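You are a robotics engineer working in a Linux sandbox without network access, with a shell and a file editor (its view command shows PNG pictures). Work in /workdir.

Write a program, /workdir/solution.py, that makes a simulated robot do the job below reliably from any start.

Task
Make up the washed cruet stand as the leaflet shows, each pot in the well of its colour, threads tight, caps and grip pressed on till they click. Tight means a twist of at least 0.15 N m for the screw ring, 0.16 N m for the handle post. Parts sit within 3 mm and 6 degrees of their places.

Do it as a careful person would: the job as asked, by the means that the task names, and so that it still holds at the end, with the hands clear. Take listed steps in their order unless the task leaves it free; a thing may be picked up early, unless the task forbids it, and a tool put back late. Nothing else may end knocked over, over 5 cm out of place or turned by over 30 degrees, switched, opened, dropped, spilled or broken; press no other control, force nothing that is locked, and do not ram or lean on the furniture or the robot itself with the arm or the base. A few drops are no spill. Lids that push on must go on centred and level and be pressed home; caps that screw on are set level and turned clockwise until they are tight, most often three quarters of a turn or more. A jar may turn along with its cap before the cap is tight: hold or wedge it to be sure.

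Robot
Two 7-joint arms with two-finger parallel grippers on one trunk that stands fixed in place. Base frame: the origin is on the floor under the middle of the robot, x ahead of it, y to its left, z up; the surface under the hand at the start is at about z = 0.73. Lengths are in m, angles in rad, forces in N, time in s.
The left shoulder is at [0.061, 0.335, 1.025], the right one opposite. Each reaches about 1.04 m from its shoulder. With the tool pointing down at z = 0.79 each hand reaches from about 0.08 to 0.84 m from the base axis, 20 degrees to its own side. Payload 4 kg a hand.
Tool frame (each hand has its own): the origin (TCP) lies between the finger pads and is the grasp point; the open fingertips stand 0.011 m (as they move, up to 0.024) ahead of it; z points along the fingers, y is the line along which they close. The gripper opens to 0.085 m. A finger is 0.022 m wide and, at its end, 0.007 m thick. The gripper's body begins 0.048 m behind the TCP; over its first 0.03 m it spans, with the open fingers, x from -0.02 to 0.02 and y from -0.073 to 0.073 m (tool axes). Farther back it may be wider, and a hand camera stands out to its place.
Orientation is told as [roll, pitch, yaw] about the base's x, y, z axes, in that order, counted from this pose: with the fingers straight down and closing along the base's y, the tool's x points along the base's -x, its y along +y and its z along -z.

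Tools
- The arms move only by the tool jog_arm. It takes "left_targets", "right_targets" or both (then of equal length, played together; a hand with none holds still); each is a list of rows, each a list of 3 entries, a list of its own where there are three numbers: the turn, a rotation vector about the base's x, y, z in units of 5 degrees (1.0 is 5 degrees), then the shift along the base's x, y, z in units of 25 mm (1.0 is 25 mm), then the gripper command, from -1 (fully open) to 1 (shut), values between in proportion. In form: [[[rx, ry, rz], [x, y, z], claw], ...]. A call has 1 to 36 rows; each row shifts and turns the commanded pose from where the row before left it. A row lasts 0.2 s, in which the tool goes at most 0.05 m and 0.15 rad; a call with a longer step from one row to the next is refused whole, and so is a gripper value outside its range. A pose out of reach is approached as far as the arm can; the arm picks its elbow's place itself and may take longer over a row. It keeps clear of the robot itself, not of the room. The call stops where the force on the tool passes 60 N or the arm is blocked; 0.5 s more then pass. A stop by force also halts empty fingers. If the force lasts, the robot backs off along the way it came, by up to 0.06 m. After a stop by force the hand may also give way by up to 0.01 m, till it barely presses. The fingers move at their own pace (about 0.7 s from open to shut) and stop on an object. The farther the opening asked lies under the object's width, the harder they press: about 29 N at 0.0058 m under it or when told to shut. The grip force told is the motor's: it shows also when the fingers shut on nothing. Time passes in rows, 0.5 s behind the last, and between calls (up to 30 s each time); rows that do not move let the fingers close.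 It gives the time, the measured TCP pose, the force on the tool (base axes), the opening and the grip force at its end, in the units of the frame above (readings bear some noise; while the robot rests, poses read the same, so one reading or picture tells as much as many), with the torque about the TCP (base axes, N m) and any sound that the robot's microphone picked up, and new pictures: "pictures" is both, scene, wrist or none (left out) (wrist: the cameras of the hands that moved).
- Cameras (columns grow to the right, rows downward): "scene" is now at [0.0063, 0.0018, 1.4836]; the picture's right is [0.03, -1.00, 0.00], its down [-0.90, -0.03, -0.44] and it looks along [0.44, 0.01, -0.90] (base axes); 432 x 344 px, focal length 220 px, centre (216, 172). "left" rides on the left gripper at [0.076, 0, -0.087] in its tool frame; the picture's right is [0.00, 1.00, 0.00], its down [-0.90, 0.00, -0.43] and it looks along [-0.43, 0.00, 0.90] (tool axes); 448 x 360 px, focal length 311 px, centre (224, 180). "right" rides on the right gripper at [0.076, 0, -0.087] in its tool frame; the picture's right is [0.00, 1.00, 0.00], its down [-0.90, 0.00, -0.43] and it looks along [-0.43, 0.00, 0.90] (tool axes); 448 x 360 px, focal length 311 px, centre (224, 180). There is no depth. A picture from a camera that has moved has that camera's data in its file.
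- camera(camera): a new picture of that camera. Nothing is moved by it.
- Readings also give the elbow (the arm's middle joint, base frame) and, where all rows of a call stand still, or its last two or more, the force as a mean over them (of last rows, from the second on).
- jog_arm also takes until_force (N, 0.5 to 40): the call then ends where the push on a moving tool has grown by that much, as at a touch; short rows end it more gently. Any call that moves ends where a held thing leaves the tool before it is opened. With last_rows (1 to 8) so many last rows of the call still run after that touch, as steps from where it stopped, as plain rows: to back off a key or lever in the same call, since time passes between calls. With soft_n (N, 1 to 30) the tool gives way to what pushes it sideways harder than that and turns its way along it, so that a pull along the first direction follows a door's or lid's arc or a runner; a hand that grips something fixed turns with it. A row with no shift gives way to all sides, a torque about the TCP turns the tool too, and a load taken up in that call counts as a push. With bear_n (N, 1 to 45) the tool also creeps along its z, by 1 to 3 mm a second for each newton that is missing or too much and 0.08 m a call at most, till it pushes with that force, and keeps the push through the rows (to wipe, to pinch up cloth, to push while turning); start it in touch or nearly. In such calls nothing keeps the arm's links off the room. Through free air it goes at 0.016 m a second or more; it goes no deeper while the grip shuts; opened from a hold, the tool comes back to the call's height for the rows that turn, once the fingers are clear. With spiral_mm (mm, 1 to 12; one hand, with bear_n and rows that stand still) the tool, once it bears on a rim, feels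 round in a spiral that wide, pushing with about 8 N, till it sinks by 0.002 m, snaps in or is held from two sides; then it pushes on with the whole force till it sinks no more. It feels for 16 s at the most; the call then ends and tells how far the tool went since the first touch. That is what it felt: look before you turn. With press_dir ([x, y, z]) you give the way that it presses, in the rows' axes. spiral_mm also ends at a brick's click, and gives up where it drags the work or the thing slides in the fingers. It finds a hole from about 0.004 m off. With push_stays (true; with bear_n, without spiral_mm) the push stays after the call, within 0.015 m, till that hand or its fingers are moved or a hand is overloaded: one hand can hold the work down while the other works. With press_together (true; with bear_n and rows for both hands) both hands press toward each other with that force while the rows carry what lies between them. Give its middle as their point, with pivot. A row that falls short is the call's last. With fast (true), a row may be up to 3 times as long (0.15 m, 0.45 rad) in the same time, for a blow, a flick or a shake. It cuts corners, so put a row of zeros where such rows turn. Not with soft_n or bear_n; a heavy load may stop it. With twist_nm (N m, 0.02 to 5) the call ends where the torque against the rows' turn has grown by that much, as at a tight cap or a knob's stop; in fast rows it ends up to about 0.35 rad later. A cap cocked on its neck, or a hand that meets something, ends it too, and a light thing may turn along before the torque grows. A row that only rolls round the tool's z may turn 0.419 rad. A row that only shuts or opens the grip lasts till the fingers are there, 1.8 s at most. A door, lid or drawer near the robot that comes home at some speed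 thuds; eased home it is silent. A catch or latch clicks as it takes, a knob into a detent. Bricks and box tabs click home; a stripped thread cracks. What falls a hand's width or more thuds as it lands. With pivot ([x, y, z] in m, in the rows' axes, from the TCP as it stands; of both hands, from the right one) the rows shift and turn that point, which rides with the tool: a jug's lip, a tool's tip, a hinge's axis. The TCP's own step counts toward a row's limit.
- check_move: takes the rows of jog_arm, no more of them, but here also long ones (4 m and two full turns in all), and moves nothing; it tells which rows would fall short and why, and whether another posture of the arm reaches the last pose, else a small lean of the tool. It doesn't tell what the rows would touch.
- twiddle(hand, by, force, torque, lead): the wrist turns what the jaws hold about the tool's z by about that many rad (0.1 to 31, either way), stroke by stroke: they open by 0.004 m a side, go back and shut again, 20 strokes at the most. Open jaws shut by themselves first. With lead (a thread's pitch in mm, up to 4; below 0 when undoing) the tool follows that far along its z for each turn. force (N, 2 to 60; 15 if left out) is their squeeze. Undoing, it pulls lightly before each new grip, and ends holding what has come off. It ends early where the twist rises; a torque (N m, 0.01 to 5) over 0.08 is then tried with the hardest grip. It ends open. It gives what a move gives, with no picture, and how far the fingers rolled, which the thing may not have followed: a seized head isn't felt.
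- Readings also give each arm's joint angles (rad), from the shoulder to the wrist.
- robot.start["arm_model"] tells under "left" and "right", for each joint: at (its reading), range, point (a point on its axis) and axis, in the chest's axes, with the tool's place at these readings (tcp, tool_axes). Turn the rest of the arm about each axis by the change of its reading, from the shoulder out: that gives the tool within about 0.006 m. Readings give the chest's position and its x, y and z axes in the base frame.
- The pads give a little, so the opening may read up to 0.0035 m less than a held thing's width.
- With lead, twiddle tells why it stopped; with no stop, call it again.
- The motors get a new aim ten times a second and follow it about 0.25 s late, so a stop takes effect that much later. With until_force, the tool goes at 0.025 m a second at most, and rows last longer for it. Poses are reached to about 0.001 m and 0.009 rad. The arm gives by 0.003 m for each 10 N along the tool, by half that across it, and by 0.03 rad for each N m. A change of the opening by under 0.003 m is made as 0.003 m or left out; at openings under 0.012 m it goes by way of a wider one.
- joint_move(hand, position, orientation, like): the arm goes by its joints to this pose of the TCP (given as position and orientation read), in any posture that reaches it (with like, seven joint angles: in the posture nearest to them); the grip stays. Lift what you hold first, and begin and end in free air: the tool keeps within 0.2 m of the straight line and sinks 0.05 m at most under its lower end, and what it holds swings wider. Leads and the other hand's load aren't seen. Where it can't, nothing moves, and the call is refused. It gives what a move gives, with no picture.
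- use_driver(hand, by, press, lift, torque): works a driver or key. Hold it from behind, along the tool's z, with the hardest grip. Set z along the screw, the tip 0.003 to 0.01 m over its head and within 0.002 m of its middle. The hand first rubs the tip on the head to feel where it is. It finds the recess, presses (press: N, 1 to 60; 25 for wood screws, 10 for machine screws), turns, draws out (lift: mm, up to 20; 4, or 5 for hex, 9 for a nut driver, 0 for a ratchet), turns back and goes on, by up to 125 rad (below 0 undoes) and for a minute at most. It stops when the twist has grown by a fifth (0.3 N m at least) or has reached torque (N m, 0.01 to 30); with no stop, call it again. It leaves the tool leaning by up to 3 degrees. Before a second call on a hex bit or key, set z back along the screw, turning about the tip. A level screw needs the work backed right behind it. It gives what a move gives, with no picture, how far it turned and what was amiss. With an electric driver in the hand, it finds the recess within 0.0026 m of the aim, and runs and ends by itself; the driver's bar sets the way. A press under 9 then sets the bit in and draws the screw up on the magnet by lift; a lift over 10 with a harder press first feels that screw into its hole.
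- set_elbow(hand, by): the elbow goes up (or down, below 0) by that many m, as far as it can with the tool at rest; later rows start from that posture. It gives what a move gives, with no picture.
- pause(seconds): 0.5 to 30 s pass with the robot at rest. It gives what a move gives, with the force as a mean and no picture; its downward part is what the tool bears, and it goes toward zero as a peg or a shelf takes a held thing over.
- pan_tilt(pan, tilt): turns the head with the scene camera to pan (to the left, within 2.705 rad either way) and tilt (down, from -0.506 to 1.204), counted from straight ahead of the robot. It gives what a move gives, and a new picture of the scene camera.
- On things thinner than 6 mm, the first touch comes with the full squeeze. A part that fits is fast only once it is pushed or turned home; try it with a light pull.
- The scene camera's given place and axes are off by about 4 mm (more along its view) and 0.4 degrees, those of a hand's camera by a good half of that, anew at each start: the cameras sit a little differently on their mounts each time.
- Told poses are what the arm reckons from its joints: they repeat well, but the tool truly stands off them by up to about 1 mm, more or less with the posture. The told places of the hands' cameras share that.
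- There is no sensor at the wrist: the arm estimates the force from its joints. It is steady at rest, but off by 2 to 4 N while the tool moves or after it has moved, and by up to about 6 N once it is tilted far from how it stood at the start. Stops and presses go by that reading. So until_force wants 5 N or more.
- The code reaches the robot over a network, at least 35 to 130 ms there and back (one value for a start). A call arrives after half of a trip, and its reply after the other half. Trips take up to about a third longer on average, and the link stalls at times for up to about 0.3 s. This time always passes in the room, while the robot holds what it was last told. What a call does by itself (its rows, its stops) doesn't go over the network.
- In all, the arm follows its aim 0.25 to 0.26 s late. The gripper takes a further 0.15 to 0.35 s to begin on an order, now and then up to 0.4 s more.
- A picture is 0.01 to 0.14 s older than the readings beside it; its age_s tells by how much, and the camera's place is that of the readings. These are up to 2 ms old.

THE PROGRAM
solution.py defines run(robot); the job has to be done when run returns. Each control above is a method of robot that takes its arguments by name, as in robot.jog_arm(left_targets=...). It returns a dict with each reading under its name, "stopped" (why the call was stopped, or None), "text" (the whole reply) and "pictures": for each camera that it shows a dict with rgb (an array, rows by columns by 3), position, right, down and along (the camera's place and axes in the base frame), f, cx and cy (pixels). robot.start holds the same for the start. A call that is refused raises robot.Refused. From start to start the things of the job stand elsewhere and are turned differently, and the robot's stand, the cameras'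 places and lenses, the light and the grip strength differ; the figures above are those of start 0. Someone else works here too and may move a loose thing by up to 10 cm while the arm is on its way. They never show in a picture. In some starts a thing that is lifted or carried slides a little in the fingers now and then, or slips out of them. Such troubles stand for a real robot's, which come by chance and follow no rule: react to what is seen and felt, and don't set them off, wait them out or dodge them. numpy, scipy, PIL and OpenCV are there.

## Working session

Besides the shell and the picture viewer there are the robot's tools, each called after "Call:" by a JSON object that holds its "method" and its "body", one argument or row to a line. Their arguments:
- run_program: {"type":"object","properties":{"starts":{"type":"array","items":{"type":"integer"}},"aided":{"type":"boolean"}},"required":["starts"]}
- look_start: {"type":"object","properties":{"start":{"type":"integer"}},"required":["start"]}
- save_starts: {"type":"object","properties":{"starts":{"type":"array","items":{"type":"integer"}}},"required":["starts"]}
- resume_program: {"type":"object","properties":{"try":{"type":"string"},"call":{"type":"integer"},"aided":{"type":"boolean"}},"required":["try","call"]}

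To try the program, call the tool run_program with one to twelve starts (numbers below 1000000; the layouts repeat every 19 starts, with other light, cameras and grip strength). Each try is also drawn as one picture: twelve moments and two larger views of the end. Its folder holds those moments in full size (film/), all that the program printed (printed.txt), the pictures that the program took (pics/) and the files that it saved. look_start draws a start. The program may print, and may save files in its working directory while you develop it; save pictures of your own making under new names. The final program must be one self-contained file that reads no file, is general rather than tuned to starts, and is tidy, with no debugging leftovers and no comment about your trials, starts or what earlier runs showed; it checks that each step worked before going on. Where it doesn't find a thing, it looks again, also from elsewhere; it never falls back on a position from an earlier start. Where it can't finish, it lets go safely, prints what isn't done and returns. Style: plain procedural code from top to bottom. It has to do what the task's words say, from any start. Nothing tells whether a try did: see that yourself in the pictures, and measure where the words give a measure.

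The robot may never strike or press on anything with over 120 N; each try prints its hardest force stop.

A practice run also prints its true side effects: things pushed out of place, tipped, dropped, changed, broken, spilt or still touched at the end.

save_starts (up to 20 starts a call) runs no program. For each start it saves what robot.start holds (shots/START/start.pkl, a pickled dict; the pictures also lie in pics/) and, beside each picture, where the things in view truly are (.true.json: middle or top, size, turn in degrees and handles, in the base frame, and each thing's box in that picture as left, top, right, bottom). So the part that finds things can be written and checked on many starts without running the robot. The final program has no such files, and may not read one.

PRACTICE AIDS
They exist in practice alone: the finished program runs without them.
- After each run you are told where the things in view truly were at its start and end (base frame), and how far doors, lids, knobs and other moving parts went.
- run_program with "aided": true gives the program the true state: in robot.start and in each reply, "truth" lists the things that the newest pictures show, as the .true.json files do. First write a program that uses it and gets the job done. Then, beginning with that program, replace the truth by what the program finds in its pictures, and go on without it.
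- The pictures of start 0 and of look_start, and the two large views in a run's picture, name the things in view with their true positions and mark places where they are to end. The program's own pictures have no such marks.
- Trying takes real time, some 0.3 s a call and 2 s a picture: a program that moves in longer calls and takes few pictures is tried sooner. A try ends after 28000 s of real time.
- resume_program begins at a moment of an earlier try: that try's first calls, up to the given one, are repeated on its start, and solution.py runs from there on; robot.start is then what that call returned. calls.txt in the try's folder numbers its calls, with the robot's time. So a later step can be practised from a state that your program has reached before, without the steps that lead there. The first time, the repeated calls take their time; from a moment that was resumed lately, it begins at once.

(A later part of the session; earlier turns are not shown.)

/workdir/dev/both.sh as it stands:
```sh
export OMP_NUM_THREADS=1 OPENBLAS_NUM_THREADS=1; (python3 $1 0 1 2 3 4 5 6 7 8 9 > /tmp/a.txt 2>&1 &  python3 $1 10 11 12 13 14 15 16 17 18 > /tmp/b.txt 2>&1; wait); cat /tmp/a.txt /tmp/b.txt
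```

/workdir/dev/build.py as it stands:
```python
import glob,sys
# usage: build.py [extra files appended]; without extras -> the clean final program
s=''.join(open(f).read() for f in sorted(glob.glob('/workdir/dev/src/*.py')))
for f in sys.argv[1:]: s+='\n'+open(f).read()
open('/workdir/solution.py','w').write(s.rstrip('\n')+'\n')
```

```bash
cd /workdir; cat dev/src/40_motion.py dev/src/55_find.py
```

```text
# ---------------------------------------------------------------------------------------------
# Moving. A way is a list of tool poses, a row apart; a number in it sets the fingers' opening.
# ---------------------------------------------------------------------------------------------

def ask(job, tool, **arguments):
    reply = getattr(job.robot, tool)(**arguments)
    if 'left_position' in reply:
        job.now = reply
    job.snapped |= 'snap' in reply['text']
    return reply


def pose(job, hand):
    """The measured pose of a tool."""
    R = Rotation.from_euler('xyz', job.now[hand + '_orientation']).as_matrix() @ TOOL_DOWN
    return np.array(job.now[hand + '_position']), R


def opening_of(job, hand):
    return job.now[hand + '_gripper_width']


def straight(start, p, R=None, step=0.043):
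    """The straight way from one pose to another."""
    shift = p - start[0]
    spin = np.zeros(3) if R is None else turn_vector(R @ start[1].T)
    n = int(max(1, np.ceil(np.linalg.norm(shift) / step), np.ceil(np.linalg.norm(spin) / 0.14)))
    return [(start[0] + shift * k / n, turn(spin * k / n) @ start[1]) for k in range(1, n + 1)]


def swung(start, centre, angle, step=0.14):
    """The way on which a pose swings about the upright through a point."""
    n = int(abs(angle) / step) + 1
    return [(centre + turn_z(a) @ (start[0] - centre), turn_z(a) @ start[1])
            for a in angle * np.arange(1, n + 1) / n]


def follow_aim(job, hand, goal, reply, force):
    """Keeps the program's idea of the commanded pose in step with the robot's."""
    p, R = pose(job, hand)
    off, spin = p - goal[0], turn_vector(R @ goal[1].T)
    if hand + ' hand out of reach' in reply['text'] or np.linalg.norm(spin) > 0.03:
        job.aim[hand] = (p - GIVE * force * UP, R)
    elif force or reply['stopped']:
        job.aim[hand] = (np.r_[goal[0][:2] if np.hypot(*off[:2]) < 0.002 else p[:2],
                               p[2] - GIVE * force], goal[1])
    else:
        job.aim[hand] = (p - 0.8 * np.clip(off, -0.0005, 0.0005), turn(0.2 * spin) @ goal[1])


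def jog(job, hand, way, **options):
    """Takes a tool along a way; ends at the first stop."""
    while True:
        batch, way = way[:36], way[36:]
        rows, (p0, R0) = [], job.aim[hand]
        for item in batch:
            if np.isscalar(item):
                job.claw[hand], item = min(item, FULL_OPEN), (p0, R0)
            p, R = within_reach(job.arms[hand], *item), item[1]
            rows.append([(turn_vector(R @ R0.T) / np.radians(5)).tolist(),
                         ((p - p0) / 0.025).tolist(), float(1 - 2 * job.claw[hand] / FULL_OPEN)])
            p0, R0 = p, R
        wanted = {k: v for k, v in options.items() if k != 'pictures' or not way}
        reply = ask(job, 'jog_arm', **{hand + '_targets': rows}, **wanted)
        follow_aim(job, hand, (p0, R0), reply, options.get('bear_n', 0))
        if reply['stopped'] or not way:
            return reply
        if not np.isscalar(way[0]):
            way = straight(job.aim[hand], *way[0], step=0.048) + way[1:]


def move(job, hand, way, look=False):
    """Goes a way that should be free; gives the hand's view from its end if that is asked for."""
    reply = jog(job, hand, way + way[-1:] * bool(look), pictures='wrist' if look else 'none')
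    if reply['stopped']:
        raise Trouble('the %s hand was stopped: %s' % (hand, reply['stopped']))
    if look:
        view = make_view(reply['pictures'][hand], hand, opening_of(job, hand))
        remount(view, job.mounts[hand])
        return view


def joint_go(job, hand, p, R):
    """Goes by the joints to a pose, into the posture with the elbow up; by rows if that fails."""
    try:
        reply = ask(job, 'joint_move', hand=hand, position=p.tolist(),
                    orientation=Rotation.from_matrix(R @ TOOL_DOWN).as_euler('xyz').tolist(),
                    like=posture(job.arms[hand], p, R).tolist())
    except job.robot.Refused:
        move(job, hand, sweep(job, hand, job.aim[hand], (p, R)))
        return
    job.aim[hand] = pose(job, hand) if reply['stopped'] else (p, R)
    if reply['stopped']:
        raise Trouble('the %s hand was stopped: %s' % (hand, reply['stopped']))


def cruising(job, hand, p, R):
    """The pose over p in which the hand and its load pass over everything on the board. A tool
    that leans is set straighter where the arm could not hold it so at that height."""
    tops = [skin(part)[:, 2].max() for part in located(job)] + [BOARD_Z + HEIGHT['post']]
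    arm, points, load, poses = job.arms[hand], hand_points(30), job.held[hand], []
    if load is not None:
        points = np.vstack([points, part_points(load.shape, load.grip_foot, load.grip_axis)])
    for share in np.linspace(0, 1, 6) if R[2, 2] > -0.999 else [0.0]:
        axes = turn(share * turn_vector(turn_onto(R[:, 2], -UP))) @ R
        high = np.array([p[0], p[1], max(p[2], max(tops) + 0.022 - (points @ axes[2]).min())])
        top = within_reach(arm, high + 0.04 * UP, axes)
        bend = abs(posture(arm, top, axes)[5]) + 0.12 - arm.limits[5]
        poses.append((share + 20 * distance(top[:2], high[:2]) + 50 * max(0.0, bend), high, axes))
    return min(poses, key=lambda found: found[0])[1:]


def way_up(job, hand):
    return straight(job.aim[hand], *cruising(job, hand, *job.aim[hand]))


def arrived(job, hand, p, R):
    here, axes = pose(job, hand)
    return distance(here, p) < 0.004 and np.linalg.norm(turn_vector(axes @ R.T)) < 0.05


def sweep(job, hand, start, goal):
    """The way from start to goal that turns the way round which the wrist's last joint allows."""
    arm = job.arms[hand]
    total = goal[1] @ start[1].T
    yaw = np.arctan2(total[1, 0] - total[0, 1], total[0, 0] + total[1, 1])
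    bearings = [bearing(arm, p - arm.links[2] * R[:, 2]) for p, R in (start, goal)]
    last = job.now[hand + '_joint angles'][6] * arm.senses[6]
    yaw += 2 * np.pi * np.round((last - yaw + wrap(bearings[1] - bearings[0])) / (2 * np.pi))
    rest, shift = turn_vector(turn_z(-yaw) @ total), goal[0] - start[0]
    n = int(max(1, np.ceil(np.linalg.norm(shift) / 0.043),
                np.ceil((abs(yaw) + np.linalg.norm(rest)) / 0.145)))
    return [(start[0] + shift * t, turn_z(yaw * t) @ turn(rest * t) @ start[1])
            for t in np.arange(1, n + 1) / n]


def travel(job, hand, p, R, look=False):
    """Up, over everything, and to the cruising height over a point."""
    arm, way, (p, R) = job.arms[hand], way_up(job, hand), cruising(job, hand, p, R)
    if max(way[-1][1][2, 2], R[2, 2]) < -0.9:
        view = move(job, hand, way + sweep(job, hand, way[-1], (p, R)), look)
        goal = within_reach(arm, p, R)
        drift = np.abs(posture(arm, goal, R) - job.now[hand + '_joint angles']).max()
        if arrived(job, hand, goal, R) and drift < 0.7:
            return view
        way = [job.aim[hand]]
    move(job, hand, way + straight(way[-1], way[-1][0] + 0.04 * UP))
    joint_go(job, hand, within_reach(arm, p + 0.04 * UP, R), R)
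    return move(job, hand, straight(job.aim[hand], p, R), look)


def come_down(job, hand, p, R, look=False):
    """Goes straight to a pose that has to be reached for the work to go on."""
    view = move(job, hand, straight(job.aim[hand], p, R), look)
    if not arrived(job, hand, within_reach(job.arms[hand], p, R), R):
        raise Trouble('the %s hand fell short' % hand)
    return view


def parking_place(job, hand):
    """Out at a hand's own side, clear of the other hand and of the head's view."""
    return np.array([0.33, np.sign(job.arms[hand].shoulder[1]) * 0.62, 1.03])


def is_parked(job, hand):
    return distance(job.aim[hand][0], parking_place(job, hand)) < 0.02


def park(job, hand):
    if not is_parked(job, hand):
        arm, p = job.arms[hand], parking_place(job, hand)
        last = job.now[hand + '_joint angles'][6] * arm.senses[6]
        travel(job, hand, p, tool_axes(bearing(arm, p) + np.pi - np.clip(last, -1.5, 1.5)))


def other_hand(hand):
    return HANDS[1 - HANDS.index(hand)]


# ---------------------------------------------------------------------------------------------
# Finding the board, the leaflet and the tray
# ---------------------------------------------------------------------------------------------

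def rectangle(half, z):
    return [(sx * half[0], sy * half[1], z) for sx, sy in ((1, 1), (-1, 1), (-1, -1), (1, -1))]


def board_edges(board, view):
    return frame_edges(rectangle(BOARD_HALF, BOARD_Z - TABLE_Z), board, 0.015)


def leaflet_corners():
    return [(LEAFLET_LEAN * k, side * LEAFLET_HALF, LEAFLET_HEIGHT * k)
            for k, side in ((0, 1), (0, -1), (1, -1), (1, 1))]


def leaflet_edges(leaflet, view):
    return frame_edges(leaflet_corners(), leaflet, 0.012)


def tray_edges(tray, view):
    """The rims of the wells, and the plate's upper edges where they stand out from the board."""
    plate = frame_edges(rectangle(TRAY_HALF, TRAY_TOP), tray, 0.004)
    away = (np.cross(plate[1], UP) * (view.eye - plate[0])).sum(axis=1) < 0
    points, tangents, weights = joined([round_edges(well, view) for well in wells_of(tray)])
    top = points[:, 2] > tray.foot[2] + WELL_RIM - 0.001
    return joined([tuple(a[away] for a in plate), (points[top], tangents[top], weights[top])])


def thinned(edges, count):
    every = max(1, len(edges[0]) // count)
    return edges[0][::every], edges[1][::every], every * edges[2][::every]


def search_slab(views, edges_of, middle, shifts, yaws):
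    """The place and yaw at which a flat thing's edges match the views best."""
    best = None
    for yaw in yaws:
        slab = Thing(foot=middle, yaw=yaw)
        scores = sum(scan(view, thinned(edges_of(slab, view), 120), shifts) for view in views)
        if best is None or scores.max() > best[0]:
            best = scores.max(), Thing(foot=middle + shifts[scores.argmax()], yaw=yaw)
    return best[1]


def fit_slab(slab, views, edges_of, things=(), reaches=(4, 3, 2, 2)):
    """Refines a flat thing's place and yaw; gives the share of its edges that are matched."""
    sights = [(view, unhidden(edges_of(slab, view), view, things)) for view in views]
    move, share, weight = align(sights, slab.foot, [0.01, 0.01, 0, 0, 0, 0.05], reaches)
    slab.foot, slab.yaw = slab.foot + move[:3], slab.yaw + move[5]
    return share * min(1.0, weight / 100)


def search_board(view):
    """The board is the patch of its size that is warmer in colour than the table round it."""
    warmth = np.log((view.image[..., 0] + 6) / (view.image[..., 2] + 6))
    middle = Thing(foot=np.array([0.52, 0.03, TABLE_Z]), yaw=0.0)
    points, tangents, _ = frame_edges(rectangle(BOARD_HALF, 0.004), middle, 0.04)
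    shifts, inward = grid(0.25, 0.4, 0.008), 0.012 * np.cross(UP, tangents)
    inner, outer = [sample(warmth, project(view, shifts[:, None] + points + side * inward))
                    for side in (1, -1)]
    scores = np.clip(inner - outer, -0.2, 0.2).sum(axis=1)
    return search_slab([view], board_edges, middle.foot + shifts[scores.argmax()],
                       grid(0.012, 0.03, 0.003), np.linspace(-0.12, 0.12, 13))


def find_furniture(job, view):
    """Board, leaflet and tray in the head's picture; gives the poorest of their matches."""
    job.board = search_board(view)
    job.leaflet = search_slab([view], leaflet_edges, job.board.foot + [0.25, 0, 0],
                              grid(0.12, 0.3, 0.006), np.linspace(-0.4, 0.4, 21))
    job.tray = search_slab([view], tray_edges, np.array([*job.board.foot[:2], BOARD_Z]),
                           grid(0.15, 0.33, 0.006), np.arange(80) * np.pi / 40)
    return min(fit_slab(job.board, [view], board_edges), fit_slab(job.tray, [view], tray_edges),
               fit_slab(job.leaflet, [view], leaflet_edges))


def calibrate(job, views):
    """Fits the tray and the hand cameras' places on their mounts to views from several sides."""
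    spread = np.array([0.002] * 3 + [0.004] * 3)
    spread = np.r_[spread, spread, 0.02, 0.02, 0.0007, 0.05, np.full(3 * len(views), 0.0003)]
    fitted, start = np.zeros(len(spread)), copy_of(job.tray)
    for reach in (6, 5, 4, 3, 2, 2, 2):
        found = []
        for k, view in enumerate(views):
            points, tangents, weights = unhidden(tray_edges(job.tray, view), view, [])
            if len(points) < 20:
                continue
            points = points + fitted[16 + 3 * k:19 + 3 * k] + fitted[14] * UP
            offsets, clear, pull = edge_offsets(view, points, tangents, reach)
            rows, mount = np.zeros((len(points), len(spread))), 6 * HANDS.index(view.camera)
            rows[:, mount:mount + 3] = -pull @ view.axes.T
            rows[:, mount + 3:mount + 6] = -np.cross(points - view.eye, pull) @ view.axes.T
            rows[:, 12:15] = rows[:, 16 + 3 * k:19 + 3 * k] = pull
            rows[:, 15] = np.cross(points - job.tray.foot, pull)[:, 2]
            found.append((rows, offsets, clear * weights))
        fitted += robust_step(*joined(found), spread, fitted, reach)
        job.tray.foot, job.tray.yaw = start.foot + [*fitted[12:14], 0], start.yaw + fitted[15]
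        job.mounts = dict(zip(HANDS, fitted[:12].reshape(2, 6)))
        for view in views:
            remount(view, job.mounts[view.camera])
```

```bash
cd /workdir; cat dev/src/50_edges.py; (time bash dev/both.sh dev/mock.py) 2>&1 | tail -24 | cut -c1-160
```

```text
# ---------------------------------------------------------------------------------------------
# Laying models on pictures. A model's edges are arrays (points, tangents, weights).
# ---------------------------------------------------------------------------------------------

def make_view(picture, camera, opening=None):
    """Prepares a picture: the direction and strength of its edges, and where the fingers are."""
    image = cv2.GaussianBlur(picture['rgb'].astype(np.float32), (0, 0), 0.9)
    gx, gy = cv2.Sobel(image, -1, 1, 0) / 8, cv2.Sobel(image, -1, 0, 1) / 8
    xx, yy, xy = (gx * gx).sum(axis=2), (gy * gy).sum(axis=2), (gx * gy).sum(axis=2)
    free = np.zeros(xx.shape, np.float32)
    free[2:-2, 2:-2] = 1
    centre = np.array([picture['cx'], picture['cy']]) - 0.5
    if opening is not None:
        axes = np.array([(0, 1, 0), (-LENS_ALONG[2], 0, LENS_ALONG[0]), LENS_ALONG])
        for block in finger_blocks(opening):
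            q = (block - LENS) @ axes.T
            blot(free, centre + picture['f'] * q[:, :2] / q[:, 2:], 3)
    energy = xx + yy + 12 + 3 * np.median((xx + yy)[free > 0])
    field = np.dstack([(xx - yy) / energy, 2 * xy / energy, np.ones_like(free)]) * free[..., None]
    told = np.array(picture['position']), np.array([picture[k] for k in ('right', 'down', 'along')])
    angle, pixels = np.arctan2(2 * xy, xx - yy) / 2, np.dstack(np.indices(xx.shape)[::-1])
    across = np.dstack([np.cos(angle), np.sin(angle)])
    crest = (energy > sample(energy, pixels + across)) & (energy >= sample(energy, pixels - across))
    lines = np.dstack([3.4 * field[..., :2] * crest[..., None], free])
    return Thing(camera=camera, image=image, field=field, free=free, told=told,
                 soft=cv2.GaussianBlur(lines, (0, 0), 1.4), eye=told[0], axes=told[1],
                 f=picture['f'], centre=centre, board=None)


def finger_blocks(opening):
    """Corners of the blocks that the fingers fill in their camera's picture (tool frame)."""
    half, tip = opening / 2, tip_reach(opening)
    pad = [(x, half + y, tip - z) for x in (-0.011, 0.011)
           for y, z in ((0, 0), (0.0075, 0), (0.014, 0.009), (0.015, 0.04), (0, 0.038))]
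    link = [(x, half + y, tip - z) for x in (-0.018, 0.018)
            for y, z in ((0.002, 0.04), (0.012, 0.03), (0.035, 0.042), (0.05, 0.065),
                         (-0.002 - half / 4, 0.07))]
    return [np.array(block) * [1, side, 1] for block in (pad, link) for side in (1, -1)]


def blot(mask, pixels, margin):
    """Clears the hull of some pixels, and a margin round it."""
    hull = cv2.convexHull(np.round(np.clip(pixels, -5000, 5000)).astype(np.int32))
    cv2.fillConvexPoly(mask, hull, 0)
    cv2.polylines(mask, [hull], True, 0, 2 * margin)


def remount(view, mount):
    """Corrects a view by its camera's shift and turn on the mount (in the camera's axes)."""
    view.eye = view.told[0] + mount[:3] @ view.told[1]
    view.axes = turn(mount[3:]).T @ view.told[1]


def project(view, points):
    q = (points - view.eye) @ view.axes.T
    return view.centre + view.f * q[..., :2] / np.maximum(q[..., 2:], 0.01)


def sample(image, pixels):
    """An image's values at an array of pixels; 0 outside it."""
    shape = pixels.shape[:-1] + image.shape[2:]
    if not pixels.size:
        return np.zeros(shape)
    rows = pixels.astype(np.float32).reshape(len(pixels), -1, 2)
    return cv2.remap(image, rows, None, cv2.INTER_LINEAR).reshape(shape)


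@lru_cache(maxsize=None)
def solid(shape):
    """A profile filled in at 4 pixels to the mm, a little shrunk."""
    filled = np.zeros((700, 160), np.uint8)
    cv2.fillPoly(filled, [np.round(np.array(PROFILES[shape]) * 4).astype(np.int32) + [0, 8]], 1)
    return cv2.erode(filled, np.ones((3, 3)), borderType=cv2.BORDER_REPLICATE)


@lru_cache(maxsize=None)
def outline(shape, polar, away):
    """A shape's edges in its own frame, as seen from an eye in its x-z plane."""
    profile = np.array(PROFILES[shape], float)
    eye = 1000 * (HEIGHT[shape] / 2 * UP + away * turn_y(polar) @ UP)
    sides = np.diff(profile, axis=0)
    lengths, sides = np.hypot(*sides.T), unit(sides)
    marks = []
    for (r, z), before, after in zip(profile[1:], sides, sides[1:]):
        a = np.linspace(0, 2 * np.pi, max(8, int(np.pi * r)), endpoint=False)
        faces = [dz * (eye[0] * np.cos(a) - r) - dr * (eye[2] - z) > 0
                 for dr, dz in (before, after)]
        rim = (faces[0] != faces[1]) & (before[0] * after[1] > before[1] * after[0])
        crease = faces[0] & faces[1] & (before @ after < 0.8)
        marks += [(r, z, t, -np.sin(t), np.cos(t), 0, w)
                  for t, w in zip(a, rim + 0.6 * crease) if w > 0]
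    for (r, z), (dr, dz), length in zip(profile, sides, lengths):
        if dz > 0.05 and abs(dz * r + dr * (eye[2] - z)) < dz * eye[0]:
            a = np.arccos((dz * r + dr * (eye[2] - z)) / (dz * eye[0]))
            marks += [(r + dr * s, z + dz * s, t, dr * np.cos(t), dr * np.sin(t), dz, 1)
                      for t in (a, -a) for s in np.arange(1, length, 2)]
    marks = np.array(marks)
    r, z, a = marks[:, :3].T
    points, tangents = np.c_[r * np.cos(a), r * np.sin(a), z], marks[:, 3:6]
    sight = unit(eye - points)
    rays = points[:, None] + sight[:, None] * np.arange(1.0, 80, 1.5)[:, None]
    inside = sample(solid(shape), 4 * np.dstack([np.hypot(rays[..., 0], rays[..., 1]),
                                                 rays[..., 2] + 2]))
    weights = marks[:, 6] * np.linalg.norm(np.cross(sight, tangents), axis=1)
    shows = ~inside.any(axis=1)
    return points[shows] / 1000, tangents[shows], weights[shows]


def round_edges(thing, view):
    to_eye = view.eye - thing.foot - thing.axis * HEIGHT[thing.shape] / 2
    x = unit(to_eye - thing.axis * (thing.axis @ to_eye) + 1e-7)
    frame = np.array([x, np.cross(thing.axis, x), thing.axis])
    polar = (np.floor(angle_between(unit(to_eye), thing.axis) / 0.06) + 0.5) * 0.06
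    away = 1.5 ** np.round(np.log(np.linalg.norm(to_eye)) / np.log(1.5))
    points, tangents, weights = outline(thing.shape, min(polar, 3.1), away)
    return thing.foot + points @ frame, tangents @ frame, weights


def joined(edges):
    return tuple(np.concatenate(arrays) for arrays in zip(*edges))


def frame_edges(corners, slab, spacing):
    """The sides of a closed frame, given by its corners about a slab's foot."""
    corners = slab.foot + np.array(corners) @ turn_z(slab.yaw).T
    edges = []
    for a, b in zip(corners, np.roll(corners, -1, axis=0)):
        points = np.linspace(a, b, int(np.linalg.norm(b - a) / spacing) + 2)[1:-1]
        edges.append((points, np.tile(unit(b - a), (len(points), 1)), np.ones(len(points))))
    return joined(edges)


def unhidden(edges, view, things):
    """Those of the edges that none of the things stands in front of."""
    points = edges[0]
    shows = sample(view.free, project(view, points)) > 0.9
    for thing in things:
        start, way = points - thing.foot, view.eye - points
        height, rise = start @ thing.axis, way @ thing.axis + 1e-9
        start, way = start - np.outer(height, thing.axis), way - np.outer(rise, thing.axis)
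        nearest = -(start * way).sum(axis=1) / ((way * way).sum(axis=1) + 1e-12)
        for r, lo, hi in drums(thing.shape):
            ends = np.clip(np.sort([(lo - height) / rise, (hi - height) / rise], axis=0), 0.015, 1)
            passing = start + way * np.clip(nearest, *ends)[:, None]
            shows &= (ends[0] == ends[1]) | ((passing ** 2).sum(axis=1) > (r + 0.001) ** 2)
    return tuple(a[shows] for a in edges)


def normals(view, points, tangents):
    """Pixels of edge points, the edges' normals there, and those in the edge field's terms."""
    pixels = project(view, points)
    t = unit(project(view, points + 1e-4 * tangents) - pixels)
    n = np.c_[t[:, 1], -t[:, 0]]
    return pixels, n, np.c_[n[:, 0] ** 2 - n[:, 1] ** 2, 2 * n[:, 0] * n[:, 1]]


def scan(view, edges, shifts):
    """How well the edges match the picture at each of many shifts."""
    points, tangents, weights = edges
    if not len(points):
        return np.zeros(len(shifts))
    pattern = np.c_[normals(view, points, tangents)[2], np.full(len(points), -0.25)]
    q = ((points - view.eye) @ view.axes.T).astype(np.float32)
    s = (shifts @ view.axes.T).astype(np.float32)
    scale = np.float32(view.f) / np.maximum(s[:, 2:] + q[:, 2], np.float32(0.01))
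    u, v = [(s[:, k:k + 1] + q[:, k]) * scale + np.float32(view.centre[k]) for k in (0, 1)]
    found = cv2.remap(view.soft, u, v, cv2.INTER_NEAREST).reshape(len(shifts), -1)
    return found @ (pattern * weights[:, None]).astype(np.float32).ravel()


def grid(half_x, half_y, step):
    x, y = [step * np.arange(-int(h / step), int(h / step) + 1) for h in (half_x, half_y)]
    return np.array([(a, b, 0) for a in x for b in y])


def edge_offsets(view, points, tangents, reach):
    """Looks across each edge point for the picture's edge. Gives how many pixels off it lies,
    how clear it is, and how the point's pixel goes across the edge per metre of shift."""
    pixels, n, pattern = normals(view, points, tangents)
    steps = np.arange(-reach - 1, reach + 1.1, 0.5)
    line = pixels[:, None] + n[:, None] * steps[:, None]
    values = sample(view.image, line)
    slope = np.linalg.norm(values[:, 2:] - values[:, :-2], axis=2)
    clear = np.maximum(0, (sample(view.field, line[:, 2:-2])[..., :2] * pattern[:, None]).sum(2))
    a, b, c = slope[:, :-2], slope[:, 1:-1], slope[:, 2:]
    clear *= (b >= a) & (b > c)
    offsets = steps[2:-2] + 0.25 * np.clip((a - c) / np.minimum(a - 2 * b + c, -1e-6), -1, 1)
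    best = np.arange(len(points)), np.argmax(
        clear * b ** 0.3 * np.exp(-(steps[2:-2] / reach) ** 2), axis=1)
    q = (points - view.eye) @ view.axes.T
    pull = np.c_[n, -(n * q[:, :2]).sum(axis=1) / q[:, 2]] @ view.axes * view.f / q[:, 2:]
    return offsets[best], clear[best], pull


def robust_step(rows, offsets, weights, spread, sofar, reach):
    """One step of a fit that keeps near its start by the given spreads and heeds no outliers."""
    step = np.zeros(len(spread))
    for softness in (reach, reach / 2, reach / 3):
        w = weights / (1 + ((offsets - rows @ step) / softness) ** 2) / 2
        step = np.linalg.solve(rows.T @ (rows * w[:, None]) + np.diag(spread ** -2.0),
                               rows.T @ (w * offsets) - sofar / spread ** 2)
    return step


def matched_share(view, pull, matched, weights):
    """The share of edges that are matched, heeding most the direction that is matched worst."""
    n = unit(pull @ view.axes[:2].T)
    by_direction = np.linalg.solve((n.T * weights) @ n + 0.3 * np.eye(2), (n.T * matched) @ n)
    return (matched.sum() / weights.sum() + np.linalg.eigvals(by_direction).real.min()) / 2


def align(sights, pivot, spread, reaches):
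    """The shift and the turn about the pivot that lay edges on their pictures; sights are pairs
    of a view and edges. Also gives the share of the edges that is matched, and their weight."""
    move, spread = np.zeros(6), np.array(spread) + 1e-7
    sights = [(view, edges) for view, edges in sights if len(edges[0]) > 3]
    if not sights:
        return move, 0.0, 0.0
    for reach in reaches + (None,):
        R, found = turn(move[3:]), []
        for view, (points, tangents, weights) in sights:
            arms = (points - pivot) @ R.T
            offsets, clear, pull = edge_offsets(view, pivot + move[:3] + arms, tangents @ R.T,
                                                reach or 2)
            found.append((np.c_[pull, np.cross(arms, pull)], offsets, clear * weights))
        if reach:
            move += robust_step(*joined(found), spread, move, reach)
    totals = np.array([edges[2].sum() for _, edges in sights])
    shares = [matched_share(view, rows[:, :3], clear * np.exp(-(offsets / 1.4) ** 2), edges[2])
              for (view, edges), (rows, offsets, clear) in zip(sights, found)]
    return move, shares @ totals / totals.sum(), totals.sum()
0: 416 calls 131 pics 4 jm 1151s cpu 21s | OK; r shaker 88->14 tool 18 cost 3.5; Q[ 2.  -0.1 -0.5  0.1]; r sifter 41->0 tool 21 cost 1.2; r dust cap 0->0 tool 1
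1: 444 calls 141 pics 2 jm 1212s cpu 21s | OK; l cruet 0->0 tool 0 cost 0.0; l chilli pot 0->0 tool 0 cost 0.0; l liner 0->0 tool 0 cost 0.1; l pourer 0->0 tool
2: 363 calls 109 pics 2 jm 1029s cpu 13s | OK  {'load 0.001 move<travel cruet': 1}
3: 410 calls 125 pics 8 jm 1115s cpu 20s | OK; l cruet 91->0 tool 41 cost 2.3; Q[ 0.9  0.5  1.8 -2.5]; r toothpick pot 89->0 tool 39 cost 2.5; Q[ 2.1 -0.  -0.5 
4: 421 calls 130 pics 7 jm 1144s cpu 25s | OK; r shaker 88->14 tool 18 cost 3.2; Q[ 2.1 -1.4 -0.9  0.4]; r toothpick pot 89->0 tool 39 cost 2.6; Q[ 2.1 -1.5 -0.
5: 374 calls 115 pics 2 jm 1046s cpu 17s | OK; r sifter 31->0 tool 11 cost 1.0  {}
6: 404 calls 126 pics 5 jm 1109s cpu 15s | OK; l cruet 91->90 tool 1 cost 11.2; l cruet 90->0 tool 30 cost 2.3; Q[ 1.7  0.  -0.4 -0. ]; r sifter 40->0 tool 20 c
7: 373 calls 115 pics 2 jm 1041s cpu 12s | OK; pourer direct cost 2.8; ring direct cost 3.3; dust cap direct cost 3.4; r cap 13->0 tool 13 cost 1.8  {}
8: 362 calls 109 pics 2 jm 1018s cpu 11s | OK  {}
9: 414 calls 130 pics 4 jm 1136s cpu 17s | OK; l chilli pot 14->0 tool 4 cost 0.2; l liner 21->0 tool 31 cost 0.8; l grip 0->0 tool 10 cost 0.2; l lid 22->0 too
10: 360 calls 109 pics 2 jm 1010s cpu 13s | OK  {}
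11: 447 calls 137 pics 8 jm 1237s cpu 19s | OK; l cruet 90->0 tool 30 cost 2.4; Q[ 1.7  0.1 -0.4 -0.1]; r toothpick pot 0->0 tool 10 cost 0.3; l pourer 0->0 too
12: 371 calls 115 pics 2 jm 1021s cpu 13s | OK; l liner 20->0 tool 10 cost 0.3; sifter direct cost 2.9; lid direct cost 2.8  {}
13: 403 calls 126 pics 3 jm 1104s cpu 16s | OK; l cruet 90->0 tool 40 cost 2.3; Q[ 2.  -0.  -0.4  0. ]; sifter direct cost 3.7; r ring 17->0 tool 17 cost 0.5; r
14: 445 calls 137 pics 8 jm 1208s cpu 18s | OK; l cruet 0->0 tool 0 cost 0.0; l cruet 91->0 tool 34 cost 3.7; Q[ 2.  -1.1 -0.8  0.4]; l pourer 0->0 tool 0 cost 
15: 375 calls 115 pics 2 jm 1053s cpu 11s | OK; pourer direct cost 3.3; r cap 12->0 tool 12 cost 0.7  {}
16: 401 calls 127 pics 2 jm 1095s cpu 14s | OK; r post 0->0 tool 0 cost 0.0; r toothpick pot 0->0 tool 10 cost 0.2; r sifter 0->0 tool 0 cost 0.0; r ring 23->0 
17: 406 calls 126 pics 5 jm 1117s cpu 14s | OK; r shaker 89->90 tool 0 cost 11.2; r shaker 90->0 tool 30 cost 2.3; Q[ 1.7 -0.2 -0.5  0.1]; l liner 22->0 tool 2 
18: 412 calls 130 pics 4 jm 1110s cpu 19s | OK; r ring 20->0 tool 20 cost 0.5; r dust cap 0->0 tool 10 cost 0.2; r dust cap 91->0 tool 61 cost 3.0; r cap 11->0 

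real	2m57.646s
user	5m17.558s
sys	0m0.167s
```

```bash
cd /workdir; python3 dev/build.py; wc solution.py; awk 'length>100' solution.py | wc -l; python3 -m pyflakes solution.py 2>&1 | head; grep -n -i -E "open\(|pickle|truth|debug|import " solution.py; md5sum solution.py; cp solution.py dev/solution_v1.py
```

```text
 1932 12081 92290 solution.py
0
python3.13: No module named pyflakes
2:from functools import lru_cache
3:from itertools import product
5:import cv2
6:import numpy as np
7:from scipy.spatial.transform import Rotation
387e49055fe8bc301693981117838c92  solution.py
```

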